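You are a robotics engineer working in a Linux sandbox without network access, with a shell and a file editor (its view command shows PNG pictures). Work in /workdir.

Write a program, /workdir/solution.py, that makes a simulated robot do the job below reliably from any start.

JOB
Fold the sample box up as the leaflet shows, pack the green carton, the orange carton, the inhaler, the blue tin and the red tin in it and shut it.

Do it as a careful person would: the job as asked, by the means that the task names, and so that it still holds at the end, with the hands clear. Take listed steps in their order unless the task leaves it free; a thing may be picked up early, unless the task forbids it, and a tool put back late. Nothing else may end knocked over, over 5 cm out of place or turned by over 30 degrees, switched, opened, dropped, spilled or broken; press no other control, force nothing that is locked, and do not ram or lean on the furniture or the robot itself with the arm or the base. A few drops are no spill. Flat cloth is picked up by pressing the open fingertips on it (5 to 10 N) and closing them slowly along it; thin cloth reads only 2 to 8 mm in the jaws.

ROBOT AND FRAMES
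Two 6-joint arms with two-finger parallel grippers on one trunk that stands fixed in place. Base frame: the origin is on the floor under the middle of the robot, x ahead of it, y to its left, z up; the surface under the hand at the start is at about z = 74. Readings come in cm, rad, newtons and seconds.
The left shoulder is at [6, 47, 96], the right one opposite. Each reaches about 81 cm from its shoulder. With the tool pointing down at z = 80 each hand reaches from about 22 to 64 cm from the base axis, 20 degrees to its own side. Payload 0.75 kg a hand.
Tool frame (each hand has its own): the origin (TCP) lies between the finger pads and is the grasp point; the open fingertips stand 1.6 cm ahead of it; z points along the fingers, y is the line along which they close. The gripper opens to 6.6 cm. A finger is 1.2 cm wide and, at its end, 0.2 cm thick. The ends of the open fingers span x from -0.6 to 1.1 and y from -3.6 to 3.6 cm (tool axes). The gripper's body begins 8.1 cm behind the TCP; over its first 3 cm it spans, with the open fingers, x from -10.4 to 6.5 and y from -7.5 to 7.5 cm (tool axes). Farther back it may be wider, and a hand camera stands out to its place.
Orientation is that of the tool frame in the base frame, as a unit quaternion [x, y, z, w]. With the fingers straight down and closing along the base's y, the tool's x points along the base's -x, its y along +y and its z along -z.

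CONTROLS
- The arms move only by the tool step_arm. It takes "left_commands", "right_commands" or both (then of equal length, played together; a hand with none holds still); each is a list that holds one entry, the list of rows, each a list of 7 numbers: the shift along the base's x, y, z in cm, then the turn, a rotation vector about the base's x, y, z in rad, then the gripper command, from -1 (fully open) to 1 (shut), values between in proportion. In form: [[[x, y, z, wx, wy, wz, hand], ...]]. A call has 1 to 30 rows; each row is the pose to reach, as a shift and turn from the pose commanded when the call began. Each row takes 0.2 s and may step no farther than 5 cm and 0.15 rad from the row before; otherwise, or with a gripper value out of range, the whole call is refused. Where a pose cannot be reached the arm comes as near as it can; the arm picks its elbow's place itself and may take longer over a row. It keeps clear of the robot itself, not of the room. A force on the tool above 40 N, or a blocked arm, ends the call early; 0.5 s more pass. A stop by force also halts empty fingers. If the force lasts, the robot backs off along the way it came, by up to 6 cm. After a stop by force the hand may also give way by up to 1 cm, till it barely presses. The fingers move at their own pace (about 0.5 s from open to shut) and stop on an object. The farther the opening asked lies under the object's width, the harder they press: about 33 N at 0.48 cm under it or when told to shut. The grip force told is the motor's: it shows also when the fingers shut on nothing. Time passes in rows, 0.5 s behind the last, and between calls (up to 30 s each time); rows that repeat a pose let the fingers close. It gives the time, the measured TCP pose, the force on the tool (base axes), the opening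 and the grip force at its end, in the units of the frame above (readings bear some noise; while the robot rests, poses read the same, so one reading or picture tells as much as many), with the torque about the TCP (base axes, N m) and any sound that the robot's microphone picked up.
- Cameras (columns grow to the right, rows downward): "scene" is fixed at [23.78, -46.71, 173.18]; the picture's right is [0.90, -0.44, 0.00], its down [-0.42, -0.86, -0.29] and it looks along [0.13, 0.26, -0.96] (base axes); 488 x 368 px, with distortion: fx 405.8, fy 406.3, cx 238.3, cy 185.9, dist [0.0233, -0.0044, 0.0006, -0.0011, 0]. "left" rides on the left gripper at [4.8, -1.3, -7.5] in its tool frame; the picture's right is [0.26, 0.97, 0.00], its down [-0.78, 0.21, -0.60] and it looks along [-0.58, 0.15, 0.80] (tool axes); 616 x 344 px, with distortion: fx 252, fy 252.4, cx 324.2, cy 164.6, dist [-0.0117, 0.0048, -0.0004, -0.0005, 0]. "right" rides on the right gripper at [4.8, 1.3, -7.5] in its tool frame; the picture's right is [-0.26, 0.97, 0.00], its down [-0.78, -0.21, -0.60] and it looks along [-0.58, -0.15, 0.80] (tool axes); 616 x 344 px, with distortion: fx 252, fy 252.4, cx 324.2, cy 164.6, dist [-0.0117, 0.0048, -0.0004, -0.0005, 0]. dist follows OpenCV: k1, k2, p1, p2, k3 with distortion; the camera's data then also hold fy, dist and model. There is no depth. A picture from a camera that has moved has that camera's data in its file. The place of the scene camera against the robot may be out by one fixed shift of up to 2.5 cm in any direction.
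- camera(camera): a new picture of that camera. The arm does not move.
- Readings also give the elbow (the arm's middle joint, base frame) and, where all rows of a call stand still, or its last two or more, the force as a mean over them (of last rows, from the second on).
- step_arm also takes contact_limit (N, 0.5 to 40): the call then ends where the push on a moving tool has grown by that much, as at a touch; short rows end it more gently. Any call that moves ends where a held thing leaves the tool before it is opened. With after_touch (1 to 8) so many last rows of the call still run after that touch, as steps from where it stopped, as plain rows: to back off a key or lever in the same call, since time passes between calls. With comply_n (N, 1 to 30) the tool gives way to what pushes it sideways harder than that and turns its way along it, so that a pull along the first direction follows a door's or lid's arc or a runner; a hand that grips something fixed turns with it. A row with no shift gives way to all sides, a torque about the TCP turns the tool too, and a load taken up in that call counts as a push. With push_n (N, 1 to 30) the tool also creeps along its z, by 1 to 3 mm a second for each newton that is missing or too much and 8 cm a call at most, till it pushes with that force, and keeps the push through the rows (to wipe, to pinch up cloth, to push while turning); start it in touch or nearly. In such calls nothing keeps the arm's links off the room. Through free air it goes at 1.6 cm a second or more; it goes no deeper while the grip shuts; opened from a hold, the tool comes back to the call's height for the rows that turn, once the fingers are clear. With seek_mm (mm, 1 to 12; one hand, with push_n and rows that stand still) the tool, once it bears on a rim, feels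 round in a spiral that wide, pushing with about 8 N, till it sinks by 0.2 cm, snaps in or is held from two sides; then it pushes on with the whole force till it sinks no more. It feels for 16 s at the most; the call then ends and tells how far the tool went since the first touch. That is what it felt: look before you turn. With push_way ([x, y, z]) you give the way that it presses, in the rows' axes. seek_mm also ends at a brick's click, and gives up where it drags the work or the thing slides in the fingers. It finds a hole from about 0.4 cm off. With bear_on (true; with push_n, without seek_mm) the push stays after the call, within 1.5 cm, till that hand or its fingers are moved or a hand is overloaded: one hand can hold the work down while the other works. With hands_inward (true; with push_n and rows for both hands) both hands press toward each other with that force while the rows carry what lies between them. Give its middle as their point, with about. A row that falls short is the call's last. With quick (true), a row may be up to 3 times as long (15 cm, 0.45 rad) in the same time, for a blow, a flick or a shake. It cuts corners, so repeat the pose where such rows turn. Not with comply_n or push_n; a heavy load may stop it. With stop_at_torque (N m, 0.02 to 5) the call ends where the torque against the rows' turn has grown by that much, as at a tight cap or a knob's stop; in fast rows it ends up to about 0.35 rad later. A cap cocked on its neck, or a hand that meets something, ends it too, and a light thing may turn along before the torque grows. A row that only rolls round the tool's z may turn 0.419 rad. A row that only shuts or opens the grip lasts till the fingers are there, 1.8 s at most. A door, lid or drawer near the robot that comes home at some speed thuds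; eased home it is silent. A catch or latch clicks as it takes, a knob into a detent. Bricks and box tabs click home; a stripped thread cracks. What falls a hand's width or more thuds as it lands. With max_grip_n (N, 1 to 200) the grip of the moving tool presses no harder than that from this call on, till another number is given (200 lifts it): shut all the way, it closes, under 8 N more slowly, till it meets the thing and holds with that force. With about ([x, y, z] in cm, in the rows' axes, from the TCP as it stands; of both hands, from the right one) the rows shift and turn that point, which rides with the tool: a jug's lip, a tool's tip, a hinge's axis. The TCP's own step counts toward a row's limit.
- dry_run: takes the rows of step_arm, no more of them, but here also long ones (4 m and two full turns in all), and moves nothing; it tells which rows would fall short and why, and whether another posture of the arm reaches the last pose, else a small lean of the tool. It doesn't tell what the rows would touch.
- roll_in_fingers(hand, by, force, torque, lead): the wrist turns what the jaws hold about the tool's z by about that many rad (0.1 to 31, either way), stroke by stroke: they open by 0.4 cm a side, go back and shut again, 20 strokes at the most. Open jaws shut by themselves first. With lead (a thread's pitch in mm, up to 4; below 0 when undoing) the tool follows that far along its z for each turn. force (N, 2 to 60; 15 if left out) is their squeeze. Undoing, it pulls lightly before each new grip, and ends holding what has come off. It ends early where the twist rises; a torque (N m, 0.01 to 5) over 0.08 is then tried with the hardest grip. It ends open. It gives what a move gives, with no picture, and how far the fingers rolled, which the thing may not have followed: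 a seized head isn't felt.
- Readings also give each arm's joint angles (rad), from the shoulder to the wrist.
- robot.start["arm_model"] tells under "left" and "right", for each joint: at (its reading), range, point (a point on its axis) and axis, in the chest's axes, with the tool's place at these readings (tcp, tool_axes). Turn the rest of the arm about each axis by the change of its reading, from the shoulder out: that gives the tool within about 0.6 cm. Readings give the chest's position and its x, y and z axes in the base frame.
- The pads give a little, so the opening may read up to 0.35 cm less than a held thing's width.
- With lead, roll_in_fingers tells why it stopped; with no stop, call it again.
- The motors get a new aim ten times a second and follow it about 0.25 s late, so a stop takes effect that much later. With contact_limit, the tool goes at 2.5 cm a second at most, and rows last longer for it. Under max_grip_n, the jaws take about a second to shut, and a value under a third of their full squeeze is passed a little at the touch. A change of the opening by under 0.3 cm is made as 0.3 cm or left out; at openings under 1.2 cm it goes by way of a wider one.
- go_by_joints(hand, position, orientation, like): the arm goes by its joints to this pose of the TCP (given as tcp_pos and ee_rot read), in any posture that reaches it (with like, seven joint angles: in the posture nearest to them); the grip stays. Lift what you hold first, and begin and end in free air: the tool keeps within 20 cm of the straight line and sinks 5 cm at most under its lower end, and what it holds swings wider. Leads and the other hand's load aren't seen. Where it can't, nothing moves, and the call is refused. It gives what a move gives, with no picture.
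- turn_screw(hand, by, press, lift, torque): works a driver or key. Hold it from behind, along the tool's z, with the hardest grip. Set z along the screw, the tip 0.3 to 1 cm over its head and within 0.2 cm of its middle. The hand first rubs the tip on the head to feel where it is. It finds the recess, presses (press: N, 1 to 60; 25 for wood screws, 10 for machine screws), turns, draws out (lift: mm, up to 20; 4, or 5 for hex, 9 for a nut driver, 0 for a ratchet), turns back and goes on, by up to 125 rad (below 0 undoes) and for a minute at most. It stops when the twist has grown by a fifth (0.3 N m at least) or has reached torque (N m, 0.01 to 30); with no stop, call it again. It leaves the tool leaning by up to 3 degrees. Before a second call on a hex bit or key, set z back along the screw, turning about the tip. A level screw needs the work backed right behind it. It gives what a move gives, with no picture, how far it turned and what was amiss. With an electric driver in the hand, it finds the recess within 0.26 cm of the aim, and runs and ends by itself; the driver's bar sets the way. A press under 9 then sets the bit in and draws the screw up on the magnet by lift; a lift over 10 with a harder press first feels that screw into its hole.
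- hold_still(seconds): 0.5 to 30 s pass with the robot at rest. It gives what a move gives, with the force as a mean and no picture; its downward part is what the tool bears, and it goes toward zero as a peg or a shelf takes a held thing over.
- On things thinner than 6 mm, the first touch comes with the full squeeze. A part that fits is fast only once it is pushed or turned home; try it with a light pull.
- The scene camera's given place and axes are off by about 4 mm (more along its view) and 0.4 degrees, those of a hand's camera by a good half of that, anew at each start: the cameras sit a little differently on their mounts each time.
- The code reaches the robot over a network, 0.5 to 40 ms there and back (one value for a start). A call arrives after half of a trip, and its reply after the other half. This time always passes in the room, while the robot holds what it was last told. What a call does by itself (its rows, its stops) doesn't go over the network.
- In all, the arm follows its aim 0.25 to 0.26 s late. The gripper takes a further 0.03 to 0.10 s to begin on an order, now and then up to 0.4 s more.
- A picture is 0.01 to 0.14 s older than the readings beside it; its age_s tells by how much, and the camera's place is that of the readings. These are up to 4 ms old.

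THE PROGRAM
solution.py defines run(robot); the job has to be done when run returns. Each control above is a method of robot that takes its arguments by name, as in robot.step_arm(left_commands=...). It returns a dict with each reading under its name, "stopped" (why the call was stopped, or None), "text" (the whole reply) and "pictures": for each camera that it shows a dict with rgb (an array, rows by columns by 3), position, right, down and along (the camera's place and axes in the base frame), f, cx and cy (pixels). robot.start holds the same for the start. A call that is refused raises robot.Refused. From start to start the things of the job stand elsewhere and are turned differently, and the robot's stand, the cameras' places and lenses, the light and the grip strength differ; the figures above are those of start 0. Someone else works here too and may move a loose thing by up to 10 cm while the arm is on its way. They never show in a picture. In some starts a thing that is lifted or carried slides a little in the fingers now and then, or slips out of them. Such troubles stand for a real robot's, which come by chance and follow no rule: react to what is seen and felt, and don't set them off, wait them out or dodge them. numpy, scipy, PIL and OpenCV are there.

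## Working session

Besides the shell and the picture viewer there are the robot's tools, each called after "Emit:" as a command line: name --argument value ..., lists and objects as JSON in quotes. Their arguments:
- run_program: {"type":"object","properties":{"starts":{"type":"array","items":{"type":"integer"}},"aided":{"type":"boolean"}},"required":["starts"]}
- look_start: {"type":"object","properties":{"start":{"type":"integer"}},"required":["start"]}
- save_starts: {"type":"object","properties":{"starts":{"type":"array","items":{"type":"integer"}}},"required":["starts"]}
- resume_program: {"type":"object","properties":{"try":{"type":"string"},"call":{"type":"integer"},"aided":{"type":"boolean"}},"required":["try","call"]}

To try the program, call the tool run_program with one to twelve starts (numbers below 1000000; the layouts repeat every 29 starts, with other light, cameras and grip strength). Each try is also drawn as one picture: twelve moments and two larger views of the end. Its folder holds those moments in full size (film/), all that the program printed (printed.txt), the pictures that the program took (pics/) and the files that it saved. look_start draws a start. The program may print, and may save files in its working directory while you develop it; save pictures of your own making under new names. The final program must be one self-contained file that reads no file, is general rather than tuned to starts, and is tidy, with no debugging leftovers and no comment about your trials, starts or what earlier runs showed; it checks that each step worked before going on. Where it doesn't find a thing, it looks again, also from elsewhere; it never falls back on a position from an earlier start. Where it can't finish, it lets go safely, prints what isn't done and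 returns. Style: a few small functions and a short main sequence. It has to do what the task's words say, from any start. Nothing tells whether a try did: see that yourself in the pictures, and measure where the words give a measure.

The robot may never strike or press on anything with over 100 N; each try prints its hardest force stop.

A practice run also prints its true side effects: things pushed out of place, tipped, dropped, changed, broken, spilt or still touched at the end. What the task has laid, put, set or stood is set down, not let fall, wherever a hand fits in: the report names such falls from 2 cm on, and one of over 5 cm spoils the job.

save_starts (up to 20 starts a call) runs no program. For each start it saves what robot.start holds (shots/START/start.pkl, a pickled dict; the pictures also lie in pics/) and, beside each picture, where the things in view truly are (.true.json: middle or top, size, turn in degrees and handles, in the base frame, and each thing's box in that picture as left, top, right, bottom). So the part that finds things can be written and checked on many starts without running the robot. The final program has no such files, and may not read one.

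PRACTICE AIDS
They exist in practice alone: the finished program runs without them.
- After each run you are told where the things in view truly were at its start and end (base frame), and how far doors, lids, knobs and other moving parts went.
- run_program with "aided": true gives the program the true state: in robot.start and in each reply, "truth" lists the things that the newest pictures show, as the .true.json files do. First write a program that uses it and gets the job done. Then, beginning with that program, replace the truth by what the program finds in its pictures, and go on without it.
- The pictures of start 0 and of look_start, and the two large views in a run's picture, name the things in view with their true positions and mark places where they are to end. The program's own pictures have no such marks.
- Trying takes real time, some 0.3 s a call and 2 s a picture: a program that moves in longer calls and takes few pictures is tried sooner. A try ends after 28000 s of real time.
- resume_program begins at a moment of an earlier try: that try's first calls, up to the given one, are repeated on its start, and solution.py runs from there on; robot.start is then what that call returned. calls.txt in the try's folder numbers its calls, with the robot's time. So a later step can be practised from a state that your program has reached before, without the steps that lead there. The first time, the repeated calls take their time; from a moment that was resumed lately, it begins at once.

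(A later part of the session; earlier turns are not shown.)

```bash
cd /workdir && wc src/*.py && cat src/p1.py src/p2.py src/p4.py
```

```text
  137   631  4092 src/p1.py
  115   902  6452 src/p2.py
  350  2556 18532 src/p3.py
  209  1476 11350 src/p4.py
  240  1512 11823 src/p5.py
  184  1268  9544 src/p6.py
  258  1406 11250 src/p7.py
  163  1087  7872 src/p8.py
   16    69   630 src/p9.py
 1672 10907 81545 total
"""Folds the sample box from its flat blank, packs the five samples and shuts it.

Lengths are in cm. The box frame has u across the box, v toward its front wall and z up from the table.
"""
import re
from contextlib import suppress
from itertools import product

import cv2
import numpy as np
from numpy.linalg import inv, norm
from scipy.spatial.transform import Rotation

X, Y, Z = np.eye(3)
DEG = np.pi / 180
TABLE = 74.0


class Failed(Exception):
    pass


def need(ok, what='a move was stopped'):
    if not ok:
        raise Failed(what)


# ---------------------------------------------------------------- geometry

def rot(v):
    return cv2.Rodrigues(np.asarray(v, float))[0]


def rotvec(R):
    return Rotation.from_matrix(R).as_rotvec()


def pose(R=np.eye(3), p=(0, 0, 0)):
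    T = np.eye(4)
    T[:3, :3], T[:3, 3] = R, p
    return T


def twist(d):
    return pose(rot(d[:3]), d[3:])


def shift(*p):
    return pose(p=p)


def turn(axis, angle, point):
    """The motion that turns about a line."""
    R, point = rot(np.asarray(axis) * angle), np.asarray(point, float)
    return pose(R, point - R @ point)


def lying(x, y, yaw, z=TABLE):
    """Level frames, one or many."""
    x, y, yaw = np.broadcast_arrays(x, y, yaw * DEG)
    c, s, o = np.cos(yaw), np.sin(yaw), np.zeros(x.shape)
    return np.stack([c, -s, o, x, s, c, o, y, o, o, o + 1, o + z, o, o, o, o + 1], -1).reshape(*x.shape, 4, 4)


def heading(T):
    return np.arctan2(T[..., 1, 0], T[..., 0, 0]) / DEG


def at(T, p):
    return np.asarray(p, float) @ np.swapaxes(T[..., :3, :3], -1, -2) + (T[..., None, :3, 3] if T.ndim > 2 else T[:3, 3])


def unit(v):
    return np.asarray(v, float) / norm(v)


def polar(degrees, r=1):
    return r * np.array([np.cos(degrees * DEG), np.sin(degrees * DEG)])


def between(A, B, f):
    return pose(rot(rotvec(B[:3, :3] @ A[:3, :3].T) * f) @ A[:3, :3], A[:3, 3] + (B[:3, 3] - A[:3, 3]) * f)


def fractions(count):
    count = max(1, int(np.ceil(count)))
    return np.arange(1, count + 1) / count


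def lattice(*axes):
    return [a.ravel() for a in np.meshgrid(*axes, indexing='ij')]


def batched(function, items):
    return np.concatenate([function(items[k:k + 300]) for k in range(0, len(items), 300)])


# ---------------------------------------------------------------- arm kinematics (sign: right 1, left -1)

SIGN = {'right': 1, 'left': -1}
LIMITS = np.array([[-3.05, -1.81, 0.035, -3.05, -1.83, -3.05], [3.05, 1.22, 3.1, 3.05, 2.19, 3.05]])
LINKS = ((0, 0, 0), (6, 0, 30), (0, 0, 30), (0, 0, 0), (0, 0, 0), (0, 0, 19.97))
MOUNT = {'right': twist([-0.448, -0.582, 1.759, 4.8, 1.3, -7.5]), 'left': twist([-0.544, -0.418, 1.264, 4.8, -1.3, -7.5])}


def chain(sign, q):
    """The frames behind each joint; the last is the tool's."""
    T, frames = shift(6, -47 * sign, 96), []
    for axis, angle, link in zip((Z * sign, Y, Y, Z * sign, Y, Z * sign), q, LINKS):
        R = rot(axis * angle)
        T = T @ pose(R, R @ link)
        frames.append(T)
    return frames


def fk(sign, q):
    return chain(sign, q)[-1]


def wrist(sign, T):
    """The wrist's place, from the shoulder."""
    return T[..., :3, 3] - LINKS[5][2] * T[..., :3, 2] - (6, -47 * sign, 96)


def ik(sign, T):
    """Joint angles for one pose or many, elbow up. Beyond its reach the arm is taken as stretched."""
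    x, y, z = np.moveaxis(wrist(sign, T), -1, 0)
    upper, bend = np.hypot(6, 30), np.arctan2(6, 30)
    elbow = np.arccos(np.clip((x * x + y * y + z * z - upper ** 2 - 900) / (60 * upper), -1, 1))
    lift = np.arctan2(np.hypot(x, y), z) - np.arctan2(30 * np.sin(elbow), upper + 30 * np.cos(elbow))
    waist = np.arctan2(y, x)
    c, s, C, S = np.cos(waist), np.sin(waist), np.cos(lift + elbow), np.sin(lift + elbow)
    M = np.stack([c * C, s * C, -S, -s, c, 0 * c, c * S, s * S, C], -1).reshape(*c.shape, 3, 3) @ T[..., :3, :3]
    roll, spin = np.arctan2(M[..., 1, 2], M[..., 0, 2]), np.arctan2(M[..., 2, 1], -M[..., 2, 0])
    return np.stack([waist * sign, lift - bend, elbow + bend, roll * sign, np.arccos(np.clip(M[..., 2, 2], -1, 1)), spin * sign], -1)


# ---------------------------------------------------------------- the box: u across, v toward the front wall, z up

CARD = 0.3


def _panels():
    """name: (parent, point on the crease, crease axis, outline of the flat blank)"""
    def both(*pts):
        return list(pts) + [(-u, v) for u, v in pts[::-1]]
    P = {'base': (None, (0, 0), X, both((9.15, -7.16), (9.15, 7.16))),
         'front': ('base', (0, 7.16), X, both((9.3, 7.16), (9.3, 12.06))),
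         'top': ('front', (0, 12.06), X, both((8.86, 12.06), (8.86, 12.74))),
         'inner': ('top', (0, 12.74), X, both((8.86, 12.74), (8.57, 17.43))),
         'back': ('base', (0, -7.16), -X, both((9.15, -12.04), (9.15, -7.16))),
         'lid': ('back', (0, -12.04), -X, both((8.68, -25.36), (8.68, -12.04))),
         'flap': ('lid', (0, -25.36), -X, both((7.0, -29.35), (8.17, -25.36)))}
    for s, n in ((1, 'far '), (-1, 'near ')):
        def one(*pts):
            return [(s * u, v) for u, v in pts][::s]
        P[n + 'side'] = ('base', (s * 9.15, 0), -s * Y, one((9.15, -6.83), (14.02, -6.83), (14.02, 6.83), (9.15, 6.83)))
        P[n + 'front ear'] = (n + 'side', (0, 6.83), X,
                              one((9.45, 6.83), (13.83, 6.83), (13.83, 10.8), (12.83, 12.79), (9.45, 12.79)))
        P[n + 'back ear'] = (n + 'side', (0, -6.83), -X,
                             one((9.45, -12.49), (12.83, -12.49), (13.83, -10.5), (13.83, -6.83), (9.45, -6.83)))
        P[n + 'wing'] = ('lid', (s * 8.68, 0), -s * Y, one((8.68, -24.65), (12.74, -23.07), (12.74, -17.2), (11.69, -15.15),
                                                          (10.42, -13.51), (9.6, -13.0), (8.68, -12.75)))
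        P[n + 'tab'] = ('inner', (0, 17.43), X, one((3.35, 17.41), (6.75, 17.41), (6.65, 17.73), (3.45, 17.73)))
    return P


PANELS = _panels()
NAMES = list(PANELS)
OUTLINE, STEP, LINE = range(3)


def panel_frames(angles):
    """For each panel, the motion from the flat blank (its mid-plane at z = 0) into the box frame."""
    F = []
    for (parent, point, axis, _), angle in zip(PANELS.values(), angles):
        F.append(F[NAMES.index(parent)] @ turn(axis, angle, (*point, 0)) if parent else shift(0, 0, CARD / 2))
    return np.array(F)


class Edges:
    """Points along the card's edges, creases and slots, and the faces that hide them."""

    def __init__(self):
        self.faces, self.slabs, rows = [], [], []
        self.moved_by = np.zeros((len(NAMES), len(NAMES)))
        for k, (name, (parent, point, axis, outline)) in enumerate(PANELS.items()):
            if parent:
                self.moved_by[k] = self.moved_by[NAMES.index(parent)]
                self.moved_by[k, k] = 1
            A = np.c_[np.array(outline), np.zeros(len(outline))]
            D = np.roll(A, -1, 0) - A
            N = np.cross(D / norm(D, axis=1)[:, None], Z)
            self.faces.append((np.r_[N, [Z, -Z]], np.r_[(N * A).sum(1), CARD / 2, CARD / 2]))
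            self.slabs.append(np.r_[A + Z * CARD / 2, A - Z * CARD / 2])
            for a, d, n in zip(A, D, N):
                crease = parent not in (None, 'front', 'top', 'inner') and abs(n @ axis) + abs((a - (*point, 0)) @ n) < 0.01
                count = max(1, int(norm(d) / 0.6))
                rows += [[k, *(a + d * (i + 0.5) / count + Z * up * CARD / 2), *unit(d), *n, up, crease and up > 0]
                         for i in range(count) for up in (1, -1)]
        rows += [[0, s * u, 6.45, 0.05, *X, *Y, 1, 2] for s in (1, -1) for u in np.linspace(3.8, 6.3, 5)]
        rows = np.array(rows)
        self.panel, self.point, self.along, self.out = rows[:, 0].astype(int), rows[:, 1:4], rows[:, 4:7], rows[:, 7:10]
        self.up, self.crease, self.slot = rows[:, 10], rows[:, 11] == 1, rows[:, 11] == 2

    def cast(self, F, eye, rays):
        depth = np.full(len(rays), np.inf)
        for T, (N, offset) in zip(F, self.faces):
            N = N @ T[:3, :3].T
            slope = rays @ N.T + 1e-12
            t = (offset - N @ (eye - T[:3, 3])) / slope
            enter, leave = np.where(slope < 0, t, 0).max(1), np.where(slope > 0, t, np.inf).min(1)
            depth = np.where(enter < leave, np.minimum(depth, enter), depth)
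        return depth

    def visible(self, pic, C, angles):
        """The edges that a camera at C (box frame) sees: pixels, normals, kinds, widths and Jacobians."""
        F = panel_frames(angles)
        R = F[self.panel, :3, :3]
        P, along, out = (np.einsum('nij,nj->ni', R, v) for v in (self.point, self.along, self.out))
        P += F[self.panel, :3, 3]
        eye, face = C[:3, 3], R[:, :, 2] * self.up[:, None]
        view = P - eye
        a, b, dist = (face * view).sum(1), (out * view).sum(1), norm(view, axis=1)
        line = (self.crease & (np.abs(angles[self.panel]) < 0.15) | self.slot) & (a < 0)
        q = view @ C[:3, :3]
        px = pixels(pic, q)
        i = np.flatnonzero((line | (a * b < 0) & ~self.slot) & (q[:, 2] > 2) & inside(pic, px, 4))
        i = i[self.cast(F, eye, view[i] / dist[i, None]) > dist[i] - np.where(self.slot[i], 0.35, 0.05)]
        side = np.cross(along[i], view[i])
        slant = norm(side, axis=1)
        side *= (np.sign(((out + face)[i] * side).sum(1)) / slant)[:, None]
        tangent, across, outward = (pixels(pic, q[i] + 0.05 * v @ C[:3, :3]) - px[i] for v in (along[i], out[i], side))
        n = tangent[:, ::-1] * (-1, 1)
        n *= (np.sign((n * outward).sum(1)) / norm(n, axis=1))[:, None]
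        behind = np.array([self.cast(F, eye, view[i] / dist[i, None] + side * off)
                           for off in (1 / pic['f'], 3 / pic['f'] + 0.4 / dist[i, None])])
        step = (behind > dist[i] + 0.8).all(0) & np.isfinite(behind[0])
        kind = np.select([line[i], np.isinf(behind).all(0), step], [LINE, OUTLINE, STEP], -1)
        width = np.where(kind == LINE, np.maximum(1, np.abs((across * n).sum(1)) * 2.9), 1)
        keep = (kind >= 0) & (slant > 0.25 * dist[i])
        i, n = i[keep], n[keep]
        g = pic['f'] / q[i, 2:] * np.c_[n, -(n * q[i, :2]).sum(1) / q[i, 2]]
        axes = np.array([T[:3, :3] @ p[2] for T, p in zip(F, PANELS.values())])
        points = np.array([at(T, (*p[1], 0)) for T, p in zip(F, PANELS.values())])
        by_angle = np.einsum('nkj,nj->nk', np.cross(axes, P[i, None] - points), g @ C[:3, :3].T) * self.moved_by[self.panel[i]]
        return px[i], n, kind[keep], width[keep], np.c_[np.cross(g, q[i]), -g], by_angle, self.panel[i]


EDGES = Edges()


# ---------------------------------------------------------------- moving

OPEN, TIP = 6.6, np.array([0.2, 0, 1.6])
DOWN = np.diag([-1., 1, -1])
HULL = np.array([*product([0.2], (-3.5, 3.5), [1.6]), *product((-2.5, 2.5), (-7.5, 7.5), (-8.1, -10.5)),
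                 *product((6.5, -10.4), (-2.5, 2.5), (-8.1, -12)), *product((-4.5, 4.5), (-4.5, 4.5), [-22])])
SAG = np.array([0.145, 0.145, 0.145, 0.6, 0.45, 0.6]) * DEG     # a joint's give, for each N m of the arm's weight
SOFT = np.array([0.19, 0.19, 0.19, 0.6, 0.5, 0.6]) * DEG        # and for each N m of a push
STICK = np.array([0.13, 0.22, 0.25, 0.2, 0.24, 0.19]) * DEG     # what friction holds back without load
RUB = np.array([0.05, 0.09, 0.055, 0.1, 0.1, 0.1]) * DEG        # and for each N m


def loads(sign, q, push, finger):
    """The joints' torques from the arm's weight, and from a push of the fingertip that lies `finger` along y."""
    F = [shift(6, -47 * sign, 96)] + chain(sign, q)
    p = np.array([T[:3, 3] for T in F])
    axes = np.array([T[:3, :3] @ axis for T, axis in zip(F, (Z * sign, Y, Y, Z * sign, Y, Z * sign))])

    def torques(last, point, force):
        return (axes * np.cross(point - p[:6], force)).sum(1) * (np.arange(6) <= last) / 100
    weight = torques(1, p[1:3].mean(0), -7.8 * Z) + torques(2, p[2:4].mean(0), -7.8 * Z)
    return weight + torques(5, at(F[6], -11 * Z), -8.3 * Z), torques(5, at(F[6], TIP + finger * Y), -push)


def bridged(last, rows):
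    """The rows, with more put in wherever a step would be too long for the robot."""
    for aim, *more in rows:
        far = max(norm(aim[:3, 3] - last[:3, 3]) / 4.8, norm(rotvec(aim[:3, :3] @ last[:3, :3].T)) / 0.14)
        yield from [(between(last, aim, f), *more) for f in fractions(far)]
        last = aim


class Arm:
    """Moves the true tool along poses, leading each joint by what its give and its friction hold back."""

    def __init__(self, robot, belief, side):
        self.robot, self.belief, self.side, self.sign = robot, belief, side, SIGN[side]
        self.reading, self.width = robot.start, robot.start[side + '_gripper_width']
        self.drag, self.crept, self.clicks, self.other = np.zeros(6), False, 0, None
        self.restart()

    def restart(self):
        """Take it that the arm is meant to be where it is."""
        self.wanted, self.push, self.leaning = self.joints(), np.zeros(3), np.zeros(3)
        self.aim = fk(self.sign, self.wanted - SAG * loads(self.sign, self.wanted, self.push, 0)[0])

    def joints(self):
        return np.delete(self.reading[self.side + '_joint angles'], 2)

    def offsets(self):
        return self.belief.x[Belief.JOINTS[self.side]]

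    def pose(self):
        return fk(self.sign, self.joints() + self.offsets())

    @property
    def goal(self):
        return fk(self.sign, self.wanted + self.offsets())

    def opening(self):
        return self.reading[self.side + '_gripper_width']

    def rows(self, stops, speed, push, finger, free):
        """For each row: the pose to command, the opening, the joint angles meant, and the state of their friction."""
        rows, A, w0, drag, pushed = [], self.goal, self.width, self.drag, self.push
        q0 = self.joints() if free else self.wanted
        for stop in stops:
            B, w1 = stop if isinstance(stop, tuple) else (A, stop) if np.isscalar(stop) else (stop, w0)
            d, r = B[:3, 3] - A[:3, 3], rotvec(B[:3, :3] @ A[:3, :3].T)
            for f in fractions(max(norm(d) / (0.2 * speed), norm(r) / min(0.13, 0.02 * speed), norm(push - pushed) / 10,
                                   abs(w1 - w0) / (0.2 * speed))):
                q = ik(self.sign, between(A, B, f)) - self.offsets()
                weight, load = loads(self.sign, q, pushed + (push - pushed) * f, finger)
                lead = -SOFT * load if push.any() else q - q0
                drag, q0 = np.clip(drag + lead / (0.1 * DEG), -1, 1), q
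                aim = fk(self.sign, q - SAG * weight - SOFT * load + drag * (STICK + RUB * np.abs(weight)))
                rows.append((aim, w0 + (w1 - w0) * f, q, drag))
            A, w0, pushed = B, w1, push
        return rows

    def move(self, *stops, speed=12, push=(0, 0, 0), finger=0, free=False, rest=0, holding=False, **options):
        """Go through the stops: poses, openings, or (pose, opening). Fails if the robot stops short."""
        push = np.array(push, float)
        if free:
            self.aim, self.leaning = shift(*-self.leaning) @ self.aim, np.zeros(3)
        rows = self.rows(stops, speed, push, finger, free)
        rows += rows[-1:] * max(rest, int(rows[-1][1] != (rows[-2][1] if rows[1:] else self.width)))
        rows = [(T, w, q, drag) for (T, _, q, drag), w in zip(rows, [self.width] + [row[1] for row in rows])]
        while rows:
            rows = list(bridged(self.aim, rows))
            part, rows = rows[:30], rows[30:]
            commands = [[*(T[:3, 3] - self.aim[:3, 3]), *rotvec(T[:3, :3] @ self.aim[:3, :3].T),
                         float(np.clip(1 - 2 * w / OPEN, -1, 1))] for T, w, _, _ in part]
            self.reading = self.robot.step_arm(**{self.side + '_commands': [commands]}, **options)
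            (self.aim, self.width, self.wanted, self.drag), self.push = part[-1], push
            self.clicks += self.reading.get('heard', '').count('click')
            stopped = self.reading['stopped']
            if stopped or 'out of reach' in self.reading['text']:
                self.restart()
                if f'({self.other.side} hand)' in (stopped or ''):
                    self.other.reading = self.reading
                    self.other.restart()
                slipped = re.search(r'row (\d+).*left the tool', stopped or '')
                need(slipped and not holding)
                rows = part[max(0, min(int(slipped[1]), len(part)) - 2):] + rows
        self.crept |= 'push_n' in options
        if free:
            read, meant = fk(self.sign, self.joints()), fk(self.sign, self.wanted)
            miss = np.clip(read[:3, 3] - meant[:3, 3], -1.5, 1.5) * (0.35, 0.35, 0.9 if self.crept else 0.35)
            self.aim = pose(self.aim[:3, :3] @ rot(0.35 * rotvec(meant[:3, :3].T @ read[:3, :3])), self.aim[:3, 3] + miss)
            self.crept = False

    def press(self, *stops, force=13, rub=0, **options):
        """Move while bearing down on the table; rub is the push that it takes to slide."""
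        push = rub - (force + 2) * Z
        if abs(push[2] - self.push[2]) > 7:
            self.move(self.goal, push=push, finger=options.get('finger', 0))
        self.move(*stops, push=push, push_n=force, push_way=[0, 0, -1], **options)

    def land(self, T, finger=0, force=4):
        """Let the fingertips sink gently onto what lies under them at T."""
        self.move(shift(0, 0, 0.7) @ T, free=True)
        self.press(self.goal, force=force, finger=finger, rest=4)
        self.sunk(0.7)

    def sunk(self, depth):
        """Take note that pressing has led the tool so much deeper."""
        self.aim, self.wanted = shift(0, 0, -depth) @ self.aim, ik(self.sign, shift(0, 0, -depth) @ self.goal) - self.offsets()

    def follow(self, *stops, tries=2, speed=6, **options):
        """Move against a load, leaning into it by as much as the tool trails."""
        for _ in range(tries):
            self.move(*stops, speed=speed, **options)
            miss, stops = fk(self.sign, self.joints())[:3, 3] - fk(self.sign, self.wanted)[:3, 3], (self.goal,)
            if norm(miss) < 0.15:
                break
            miss *= min(0.7, 0.4 / norm(miss))
            self.aim, self.leaning = shift(*miss) @ self.aim, self.leaning + miss

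    def insist(self, *stops, **options):
        """Follow, and take it up again where a stop cuts it short."""
        for _ in range(3):
            with suppress(Failed):
                return self.follow(*stops, **options)

    def settle(self, tolerance=0.2):
        """In free air: correct till the tool is where it is meant to be."""
        for _ in range(4):
            if norm(self.pose()[:3, 3] - self.goal[:3, 3]) < tolerance:
                break
            self.move(self.goal, free=True)

    def route(self, T, over, start=None):
        """Up till the hand is `over` the table, across while rolling the way the wrist can, and down to T."""
        def raised(P):
            P = shift(0, 0, max(0, TABLE + over - at(P, HULL)[:, 2].min())) @ P
            return shift(*wrist(self.sign, P) * min(0, 58.8 / norm(wrist(self.sign, P)) - 1)) @ P
        A, B = raised(self.goal if start is None else start), raised(T)
        qa, qb = ik(self.sign, A), ik(self.sign, B)
        return [raised(pose(fk(self.sign, qa + (qb - qa) * f)[:3, :3], between(A, B, f)[:3, 3])) for f in np.linspace(0, 1, 5)] + [T]

    def travel(self, T, width=OPEN, over=9.5, **options):
        way = self.route(T, over)
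        self.move(way[0], *[(P, width) for P in way[1:]], free=True, speed=20, **options)

    def let_go(self, away=0):
        """Open a little and lift the hand from wherever it has got to, going `away` from the robot's body."""
        self.width = self.opening()
        self.move((shift(away, 0, 0) @ self.pose(), min(OPEN, self.width + 1.5)), free=True, max_grip_n=200)
        self.move(shift(0, 0, 1.5) @ self.pose())
        self.move(shift(0, 0, 8) @ self.goal, free=True)


class Room:
    """What stands about: the robot's platform, the table's near edge, the leaflet and the board with the samples on it."""

    def __init__(self):
        self.edge, self.leaflet, self.board, self.load = 0, lying(46, -22, 0), lying(99, 99, 0), 1.9

    def before_leaflet(self, P):
        x, y, z = np.moveaxis(at(inv(self.leaflet), P), -1, 0)
        return np.max([np.maximum(z - 0.8, 0) * 0.5 - x * 0.866, np.abs(y) - 23, z - 28], 0)

    def gap(self, P):
        """About how far points are from the leaflet and the board."""
        x, y, z = np.moveaxis(at(inv(self.board), P), -1, 0)
        off = np.maximum(np.abs(x) - 8, np.abs(y) - 14)
        return np.min([self.before_leaflet(P), np.maximum(off, z), np.maximum(off + 1.3, z - self.load)], 0)

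    def floor(self, p):
        return TABLE + (0.9 if (np.abs(at(inv(self.board), p))[:2] < (8, 14)).all() else 0.15)

    def for_hand(self, sign, T):
        """The room, in cm, that an arm has to spare along a run of tool poses (the last axis of the batch)."""
        P, q, tip = at(T, HULL), ik(sign, T), T[..., :3, 3]
        jump = np.abs(np.diff(q, axis=-2, prepend=q[..., :1, :])).max(-1)
        return np.min([self.gap(P).min(-1), np.maximum(P[..., 0] - np.where(HULL[:, 2] > 0, 20.3, 19), P[..., 2] - 85).min(-1),
                       np.maximum(P[..., 0] - self.edge - 1, 9 * (P[..., 2] - TABLE - 0.6)).min(-1),
                       59.1 - norm(wrist(sign, T), axis=-1), np.hypot(tip[..., 0] - 6, tip[..., 1] + 47 * sign) - 27,
                       15 * (np.minimum(q - LIMITS[0], LIMITS[1] - q)[..., [0, 1, 3, 4, 5]].min(-1) - 0.06),
                       15 * (q[..., 4] - 0.12), 15 * (np.pi - jump)], 0).min(-1)

    def for_box(self, B, points):
        """The room that the box has to spare at B."""
        P = at(B, points)
        platform = P[..., 0] - np.where(P[..., 2] > TABLE + 2, 17, 11)
        return np.minimum(np.minimum(self.gap(P), platform).min(-1), B[..., 0, 3] - self.edge - 3)
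```

```bash
cd /workdir && cat src/p5.py src/p6.py
```

```text
# ---------------------------------------------------------------- looking, and making room for a step

SIDES = (1, -1)


def tool(z, y, tip, offset=0):
    """The tool pose whose fingers point along z and close along y; tip lies `offset` along y from between their ends."""
    z = unit(z)
    y = unit(y - z * (z @ y))
    R = np.array([np.cross(y, z), y, z]).T
    return pose(R, tip - R @ (TIP + Y * offset))


def jaws(side, tilt, width, x, z=CARD, lean=0):
    """The hand with one fingertip at (x, 0, z) and the other `width` from it, `tilt` degrees above the x axis."""
    c, s = polar(tilt)
    return tool((s, -np.tan(lean * DEG), -c), -side * np.array([c, 0, s]), np.array([x, 0, z]), side * width / 2)


def crease(name, along=0):
    """The frame on the table at a flat panel's crease, x pointing outward."""
    _, point, axis, _ = PANELS[name]
    out = np.cross(Z, axis)
    return pose(np.array([out, np.cross(Z, out), Z]).T, np.array([*point, 0.]) + np.abs(axis) * along)


class Stance:
    """The ways in which an arm can do a step, each given by its extreme tool poses in the box frame."""

    def __init__(self, side, poses, *choices, slack=0):
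        self.side, self.choices, self.slack = side, list(product(*choices)), slack
        self.poses = np.array([poses(*choice) for choice in self.choices])

    def keep(self, wanted):
        self.choices, self.poses = [choice for choice, ok in zip(self.choices, wanted) if ok], self.poses[wanted]

    def room(self, room, B):
        return room.for_hand(SIGN[self.side], B[..., None, None, :, :] @ self.poses) + self.slack

    def spare(self, room, places):
        return batched(lambda B: self.room(room, B).max(-1), places)


class Job:
    """The arms, and what is known of the box and the room."""

    def __init__(self, robot):
        self.robot, self.belief, self.room = robot, Belief(), Room()
        self.right, self.left = Arm(robot, self.belief, 'right'), Arm(robot, self.belief, 'left')
        self.right.other, self.left.other = self.left, self.right
        self.angle, self.box, self.locked, self.views, self.seen = self.belief.angle, self.belief.box, False, [], {}
        self.rng, self.failures = np.random.default_rng(1), 0

    def varied(self, scores):
        """The scores of plans, shaken the more the more moves have just failed, so that the same is not tried again."""
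        return scores + self.rng.normal(0, 0.25 * min(self.failures, 4), np.shape(scores))

    def view(self, name):
        return View(name, self.robot.camera(camera=name)['pictures'][name], self.belief)

    def park(self, arm):
        """Out of the other arm's way, with the camera on the box."""
        x, y = self.box()[:2, 3]
        if arm is self.left:
            arm.travel(pose(rot(X * -15 * DEG) @ rot(Z * -80 * DEG) @ DOWN, (30, y + 37, 98)), over=14)
        else:
            arm.travel(pose(rot(Z * 85 * DEG) @ DOWN, (33, y - 30, 101)), over=22)

    def clear(self):
        """Let go and park both arms, whichever of them can go first."""
        self.release()
        for arm in (self.left, self.right, self.left):
            with suppress(Failed):
                self.park(arm)

    def overlook(self, arm, point, height=15, backs=(9, 5, 0)):
        """Hold the hand, as upright as it can reach, where its camera sees this point of the box."""
        facing, point = heading(arm.goal @ pose(DOWN)), at(self.box(), point)
        axis = unit((point[1] + 47 * arm.sign, 6 - point[0], 0))
        places = np.array([turn(axis, lean * DEG, point) @ lying(*point[:2], facing + spin) @ pose(DOWN, (-back, 0, height))
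                           for spin in (0, 25, -25) for lean in (0, 7, 14, -7, 21) for back in backs])
        arm.travel(places[np.minimum(self.room.for_hand(arm.sign, places[:, None]), 1).argmax()])

    def look(self, guesses={}):
        """Find the box again, if need be from elsewhere; guesses are the likely angles of the creases just worked on."""
        for least in (0.55, 0.5, 0.3):
            self.views = [self.view(name) for name in ('scene', 'left', 'right')]
            if self.belief.update(self.views, guesses, LOCKED if self.locked else (), least):
                return
            self.clear()
        raise Failed('the box cannot be made out')

    def points(self):
        F = self.belief.frames()[EDGES.panel[::5]]
        return at(F, EDGES.point[::5, None])[:, 0]

    def choose(self, stance):
        """The way of doing a step that has room and needs the least roll of the wrist."""
        arm = getattr(self, stance.side)
        roll = np.abs(ik(arm.sign, self.box() @ stance.poses[:, 0])[:, 5] - arm.joints()[5])
        score = np.minimum(stance.room(self.room, self.box()), 1.5) - 0.05 * roll - 0.02 * np.arange(len(roll))
        return stance.choices[self.varied(score).argmax()]

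    def make_room(self, *stances, later=(), least=0.3):
        """Carry the box to where these steps have room, and the later ones too if that can be."""
        for _ in range(2):
            now = min(stance.room(self.room, self.box()).max() for stance in stances)
            plan = now < least and plan_carry(self, stances, later, now)
            if not plan:
                return
            carry(self, *plan)
            self.look()

    def attempts(self, count, what, done, act, guesses=dict):
        """Act till a step is done. After a failed move the hands let go, and the box is looked at anew."""
        for _ in range(count):
            if done():
                return
            try:
                act()
                self.failures = 0
            except Failed:
                self.failures += 1
                self.release()
                self.look(guesses())
        need(done(), what)

    def release(self):
        for arm in (self.left, self.right):
            for away in (0, 2, 3):
                with suppress(Failed):
                    if at(arm.pose(), HULL)[:, 2].min() < TABLE + 9:
                        arm.let_go(away)
                    break


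def pinches(job):
    """Poses in the box frame for pinching a side wall that stands, clear of the lid once that is raised."""
    grips = [crease(name, along) @ jaws(side, 0, 0, 2.6 * np.cos(job.angle(name) * DEG), 2.6) for name in ('far side', 'near side')
             if job.angle(name) > 65 for along in (0, -2.5, 2.5)[:2 + job.locked] for side in SIDES]
    return [T for T in grips if job.angle('back') < 20 or at(T, HULL)[:, 1].min() > -8.5]


def plan_carry(job, stances, later, now):
    """The grip and the way to the best place for the box; None if no place is better than the present one."""
    room, start, points = job.room, job.box(), job.points()
    G = np.array(pinches(job) or [jaws(side, 0, OPEN, -OPEN / 2) for side in SIDES])
    B = lying(*lattice(np.arange(24, 47), np.arange(-33, -3, 1.5), np.arange(-35, 36, 5) if pinches(job) else heading(start)))
    free = batched(lambda some: room.for_box(some, points), B)
    B, free = B[free > 0.3], free[free > 0.3]
    spare = np.min([stance.spare(room, B) for stance in stances] + [free + 1], 0)
    keep = spare > max(now + 0.3, min(spare.max() - 1.5, 0.6))
    if not keep.any():
        return None
    B, free, spare = B[keep], free[keep], spare[keep]
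    score = 3 * np.minimum(spare, 2.2) + 0.3 * np.minimum(free, 3) - 0.02 * np.abs(heading(B) - heading(start))
    score -= 0.03 * norm(B[:, :2, 3] - start[:2, 3], axis=1)
    for stance in later:
        ahead = stance.spare(room, B)
        score += 0.5 * np.clip(ahead, -2, 2.2) + (ahead > 0.8)
    B = B[np.argsort(-job.varied(score))]
    for goal in [*B[:100], *B[100::len(B) // 100 + 1]]:
        for via in (between(start, goal, 0.5), lying(goal[0, 3], start[1, 3], heading(goal)),
                    lying(start[0, 3], goal[1, 3], heading(start))):
            way = np.array([between(P, Q, f) for P, Q in ((start, via), (via, goal)) for f in fractions(5)])
            hand = room.for_hand(1, np.r_[[start], way][None] @ G[:, None])
            if room.for_box(way, points).min() > min(0.2, room.for_box(start, points) - 0.2) and hand.max() > -1:
                return G[job.varied(np.where(hand > -1, np.minimum(hand, 2), -99)).argmax()], via, goal


def carry(job, grip, via, goal):
    """Slide the box over the table: by a side wall or, while none stands, with the fingertips pressed on its floor."""
    arm, start = job.right, job.box()
    job.belief.place(max(start, goal, key=lambda B: B[1, 3]), 1)
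    job.park(job.left)
    job.belief.place(start, 1)
    arm.travel(shift(0, 0, 3.5) @ start @ grip, 3 if pinches(job) else OPEN, max(9.5, job.points()[:, 2].max() - TABLE + 4))
    if pinches(job):
        arm.move(start @ grip, 0, max_grip_n=200)
        arm.move(via @ grip, goal @ grip, speed=8, holding=True)
        arm.move(3, shift(0, 0, 4) @ goal @ grip, free=True)
    else:
        arm.land(start @ grip)
        arm.press(via @ grip, goal @ grip, force=5, speed=6, rub=4 * unit(goal[:3, 3] - start[:3, 3]))
        arm.move(shift(0, 0, 3) @ arm.goal, free=True)
    job.belief.place(goal, 1)
    job.overlook(arm, (0, 0, 0))


# ---------------------------------------------------------------- the survey at the start

def viewpoints(job, arm, count):
    """Move the arm through varied poses from which its camera sees the blank."""
    rng = job.rng
    for _ in range(20000):
        R = rot((*rng.uniform(-0.6, 0.6, 2) * (1 if arm is job.right else 1.5), 0)) @ rot(Z * rng.uniform(-1.7, 1.7)) @ DOWN
        sight = R @ (-0.42, -0.15 * arm.sign, 0.9)
        target = at(job.box(), (*rng.uniform(-6, 6, 2), 0)) + Y * (6 if arm is job.left else -2)
        T = pose(R, target - sight * rng.uniform(22, 30) - R @ MOUNT[arm.side][:3, 3])
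        turned = norm(rotvec(R @ arm.goal[:3, :3].T))
        if sight[2] < -0.7 and 0.6 < turned < 1.5 and at(T, HULL)[:, 2].min() > TABLE + 8:
            way = np.array(arm.route(T, 8))
            if job.room.for_hand(arm.sign, way[-1:]) > 3 and job.room.for_hand(arm.sign, way[2:]) > 0:
                arm.travel(T, over=8)
                count -= 1
                yield job.view(arm.side)
        if not count:
            return


def calibrate(job):
    """Find the blank and calibrate the arms and cameras on its edges. Gives the views; none if it was hidden or moved."""
    belief, rng = job.belief, job.rng
    belief.forget()
    job.left.travel(pose(DOWN, (30, 26, 100) + rng.uniform(-2, 2, 3)), over=20)
    job.right.travel(pose(rot(Z * 70 * DEG) @ DOWN, (32, -48, 102) + rng.uniform(-2, 2, 3)), over=20)
    views = [job.view('scene')]
    B, area = find_blank(views, belief, lying(35, -18, 0), 22, range(-45, 46, 5))
    if area < 300:
        return []
    belief.place(B, 4)
    job.room.leaflet = shift(-2, 0, 0) @ find_leaflet(views)[0]
    belief.fit(views, (10, 7, 4, 3), find_blank(views, belief, B, 5, range(-6, 7, 2))[0])
    for arm, count in ((job.right, 8), (job.left, 6)):
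        for view in viewpoints(job, arm, count):
            belief.fit([view], (14, 10, 7, 4, 3, 3), find_blank([view], belief, job.box(), 6, range(-8, 9, 2))[0])
            views.append(view)
        job.park(arm)
        views += [job.view('scene'), job.view(arm.side)]
    first, last = (find_blank([view], belief, job.box(), 12, range(-24, 25, 2))[0] for view in (views[0], views[-2]))
    return views if norm(first[:3, 3] - last[:3, 3]) + 0.2 * abs(heading(first) - heading(last)) < 1.2 else []


def survey(job):
    """Find the blank, the table's edge, the leaflet and the board."""
    room, views = job.room, calibrate(job) or calibrate(job) or calibrate(job)
    need(views, 'the blank is not to be seen')
    room.edge, room.leaflet = find_edge(views), find_leaflet(views)[0]
    room.board = find_board(views)[0]
    job.belief.update(views[-2:], {}, (), 0.5)
# ---------------------------------------------------------------- folding a panel up from the table

LOCKED = {'front': 89.5, 'top': 82, 'inner': 97, 'far side': 89.5, 'near side': 89.5, 'far front ear': 90, 'near front ear': 90}


def stroke(arm, C, side, panel, angle):
    """Hold the card down with one fingertip, catch the panel's edge with the other, and swing it up while closing."""
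    def low(tilt, width, x, above=0):
        return C @ jaws(side, tilt, width, x, max(CARD, -width * np.sin(tilt * DEG)) + above), width

    def pivot(axis=0):
        return at(inv(C) @ arm.pose(), TIP + Y * side * arm.opening() / 2)[axis]
    length = panel.span(angle)
    x, tilt = polar(angle) @ (length, CARD / 2) + 0.5 - OPEN, -4.5 if angle < 9 else -0.5
    arm.travel(low(tilt, OPEN, x + 1, 4.5)[0])
    arm.move(low(tilt, OPEN, x + 0.8, 2.5), low(tilt, OPEN, x, 1.2), free=True)
    if angle < 9:
        arm.land(low(tilt, OPEN, x)[0])
        for k in range(2, 6):
            arm.press(low(tilt, OPEN, x - 0.4 * k), force=4, speed=2, rub=-5 * C[:3, 0], finger=-side * 3.3, rest=1)
            if pivot() < x - 0.7:
                break
        x = pivot()
        arm.press(low(tilt, OPEN, x), *[low(4.2 * f - 4.7, OPEN - 0.8 * f, x + 0.2 * f) for f in fractions(6)],
                  force=15, speed=5, rub=-2.5 * C[:3, 0], max_grip_n=11)
    else:
        arm.land(low(tilt, OPEN, x)[0], finger=side * 3.3)
        x = pivot()
        arm.press(low(0, OPEN, x), low(1, 5.9, x), force=15, speed=3, max_grip_n=11, finger=side * 3.3, rest=2)
    x, behind = pivot(), arm.opening() + 0.1 - length * np.cos(angle * DEG)
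    width = arm.opening() - (behind * (0.32 + angle / 70) if angle < 27 else 0.8)
    arm.width = width - 0.45 if angle < 27 else max(0, length * np.cos((panel.most - 47) * DEG))
    with suppress(Failed):
        arm.press(C @ jaws(side, 47, width, x), force=15, speed=3, finger=side * width / 2, rest=8, holding=True,
                  max_grip_n=panel.grip if angle < 27 else 11)
    arm.sunk(arm.goal[2, 3] - arm.pose()[2, 3])
    arm.width, x, z = arm.opening(), pivot(), pivot(2) - CARD
    arm.press(low(47, min(OPEN, arm.width + 1), x, z), low(3, OPEN, x, z), force=3, finger=side * 3, max_grip_n=200, speed=8)
    arm.move(low(0, OPEN, x, z + 2), free=True)


def bend_over(arm, C, side, panel, angle):
    """Hold the card down with one fingertip and lead the standing panel far over with the other, so that it sets upright."""
    length = panel.span(angle)
    back, lever = min(4.8, 5.9 - polar(angle) @ (length, CARD / 2)), 1.7 + 0.3 * length

    def hand(tilt, width, z=CARD):
        return C @ jaws(side, tilt, width, -back, z), width

    def leading(angle):
        d = polar(angle, lever) + polar(angle - 90, CARD / 2) + (back, -CARD / 2)
        return hand(np.arctan2(d[1], d[0]) / DEG, norm(d))
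    way = [leading(a) for a in np.linspace(85, panel.most, 6)]
    arm.travel(hand(0, OPEN, 7)[0])
    arm.move(hand(2, OPEN, 1.5), free=True)
    arm.land(hand(2, OPEN)[0], finger=side * 3)
    arm.press(hand(5, back + 1.2), way[0], force=4, speed=6, finger=side * 3)
    with suppress(Failed):
        arm.press(*way[:4], speed=5, finger=side * 1.5)
        arm.press(*way[3:], force=16 if length > 4.5 else 13, speed=4, rest=12)
    arm.press(way[4], way[2], way[0], hand(10, OPEN), force=3, finger=side * 2, speed=8)
    arm.move(hand(0, OPEN, 2), free=True)


class Panel:
    """A panel that is folded up from the table till it rests at `goal` degrees, being bent to `most` for that.

    Others are the panels that may bend along with it; grip is how hard it may be squeezed by its edge.
    """

    def __init__(self, name, length, goal, most, middle=0, offset=0, others=(), grip=11):
        self.name, self.length, self.goal, self.most, self.others, self.grip = name, length, goal, most, others, grip

        def poses(along, side):
            return [self.frame(along) @ T for T in (jaws(side, -4.5, OPEN, length - 6.1, 0.52), jaws(side, 27, 4.5, -0.3),
                                                    jaws(side, 47, 4.5, -0.3), *[jaws(side, tilt, 3, -4.2 * (goal > 70)) for tilt in (30, 44)])]
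        self.frame = lambda along: crease(name, middle + along) @ shift(offset, 0, 0)
        self.stance = Stance('right', poses, (0,) if middle else (0, -2.5, 2.5), SIDES)

    def angle(self, job):
        return job.angle(self.name) + (job.angle('inner') if self.name == 'top' else 0)

    def span(self, angle):
        return self.length - (0.55 * min(1, angle / 30) if self.name == 'front' else 0)

    def fold(self, job, later=()):
        def act():
            if self.name == 'front' and self.angle(job) < 9 and FRONT_WALL[0].angle(job) < 68:
                FRONT_WALL[0].fold(job, later)
            job.make_room(self.stance, later=later)
            along, side = job.choose(self.stance)
            angle = self.angle(job)
            (stroke if angle < 13.5 * self.span(angle) else bend_over)(job.right, job.box() @ self.frame(along), side, self, angle)
            job.overlook(job.right, self.frame(0)[:3, 3])
            job.look(guesses(min(angle + 28, self.goal + 8)))

        def guesses(angle=None):
            angle = job.angle(self.name) if angle is None else angle
            return {self.name: angle, **{name: job.angle(name) for name in self.others}}
        job.attempts(14, f'the {self.name} does not stand', lambda: self.angle(job) >= self.goal, act, guesses)


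SIDE_WALLS = [Panel(end + 'side', 4.87, 77, 149, others=(end + 'front ear', end + 'back ear')) for end in ('far ', 'near ')]
FRONT_WALL = [Panel('top', 5.03, 77, 152, offset=0.34, others=['inner'], grip=7), Panel('front', 5.55, 37, 135, others=['top'])]
LID_PARTS = [Panel('flap', 3.99, 44, 102), Panel('far wing', 4.06, 89, 172, -20.1), Panel('near wing', 4.06, 89, 172, -20.1)]


# ---------------------------------------------------------------- the ears

def sweep(name, side, f, out=2.6, z=CARD):
    """One fingertip pins the floor while the other, from `out` beside the wall, leads an ear in as f goes from 0 to 1."""
    corner = np.array([1 if 'far' in name else -1, 1 if 'front' in name else -1])

    def spot(angle, r):
        return corner * ((9.15, 6.83) + polar(angle + 90, r))
    pin = spot(142, 3)
    ahead = np.sqrt(OPEN ** 2 - (9.15 + out - abs(pin[0])) ** 2) - 6.83 + abs(pin[1])
    first, far = -np.arctan2(out, ahead) / DEG, np.hypot(out, ahead)
    d = spot(first + (134 - first) * f, far + (3 - far) * min(1, 2 * f) ** 2) - pin
    width = min(OPEN, norm(d))
    return lying(*pin, np.arctan2(d[1], d[0]) / DEG, 0) @ jaws(side, 4 - 40 * max(0, f - 0.8), width, 0, z), width


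EARS = {name: Stance('right', lambda side: [sweep(name, side, f)[0] for f in (0, 0.5, 1)], SIDES)
        for name in ('far front ear', 'far back ear', 'near back ear', 'near front ear')}


def fold_ear(job, name, later):
    panel = SIDE_WALLS['near' in name]
    arm, wall = job.right, panel.name

    def act():
        if job.angle(wall) < 70 and max(map(job.angle, panel.others)) < 30:
            panel.fold(job, later)
        job.make_room(EARS[name], later=later)
        (side,), out = job.choose(EARS[name]), 4.68 * np.cos(job.angle(wall) * DEG) + 2.1 - 0.05 * min(0, job.angle(name))

        def hand(f, z=CARD):
            T, width = sweep(name, side, f, min(out, 4.1), z)
            return job.box() @ T, width
        way = [hand(f) for f in np.linspace(0, 1, 12)]
        arm.travel(hand(0, 6.5)[0])
        arm.settle()
        arm.move(hand(0, 1.2), free=True)
        arm.land(way[0][0], finger=side * 3)
        with suppress(Failed):
            arm.press(*way, force=15, finger=side * 1.5, rest=12, speed=9)
        arm.press(*way[-2:-8:-1], force=4, finger=side * 1.5)
        arm.move(shift(0, 0, 7) @ arm.goal, free=True)
        job.overlook(arm, at(inv(job.box()), arm.goal[:3, 3]))
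        job.look({name: 72, wall: 78})
    job.attempts(4, f'the {name} does not stay in', lambda: job.angle(name) > 52, act, lambda: {name: 20, wall: 80})
    straighten(job, wall, later)


PINCH = {wall.name: Stance('right', lambda side: [crease(wall.name) @ jaws(side, 0, 4.4, -1.2, 1)], SIDES, slack=1)
         for wall in SIDE_WALLS}


def straighten(job, wall, later=()):
    """Pinch a side wall that leans out and bend it a little past upright."""
    def act():
        job.make_room(PINCH[wall], later=later)
        arm, C, (side,) = job.right, job.box() @ crease(wall), job.choose(PINCH[wall])
        arm.travel(C @ jaws(side, 0, 4.4, 4.87 * np.cos(job.angle(wall) * DEG) - 2.5, 5.5), 4.4)
        arm.move(C @ jaws(side, 0, 4.4, -1.2, 1), (C @ jaws(side, 0, 0.3, -0.15, 1), 0.3), 0, C @ jaws(side, 14, 0.3, -0.35, 1), rest=6)
        arm.move((C @ jaws(side, 0, 4, -1.5, 1.5), 4), C @ jaws(side, 0, 4, -1.5, 6.5), free=True)
        job.overlook(arm, crease(wall)[:3, 3])
        job.look({wall: 81})
    with suppress(Failed):
        job.attempts(2, f'the {wall} leans', lambda: job.angle(wall) > 76, act, lambda: {wall: 80})


def fold_walls(job):
    """Leaflet steps 2 to 4: the side walls, the ears, and the front wall with its top creased."""
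    steps = [panel.stance for panel in SIDE_WALLS] + list(EARS.values()) + [panel.stance for panel in FRONT_WALL]
    for panel in sorted(SIDE_WALLS, key=lambda panel: -min(0, panel.stance.room(job.room, job.box()).max())):
        panel.fold(job, steps[2:])
    for k, name in enumerate(EARS):
        fold_ear(job, name, steps[3 + k:])
    for panel in FRONT_WALL:
        panel.fold(job, steps[-1:])
```

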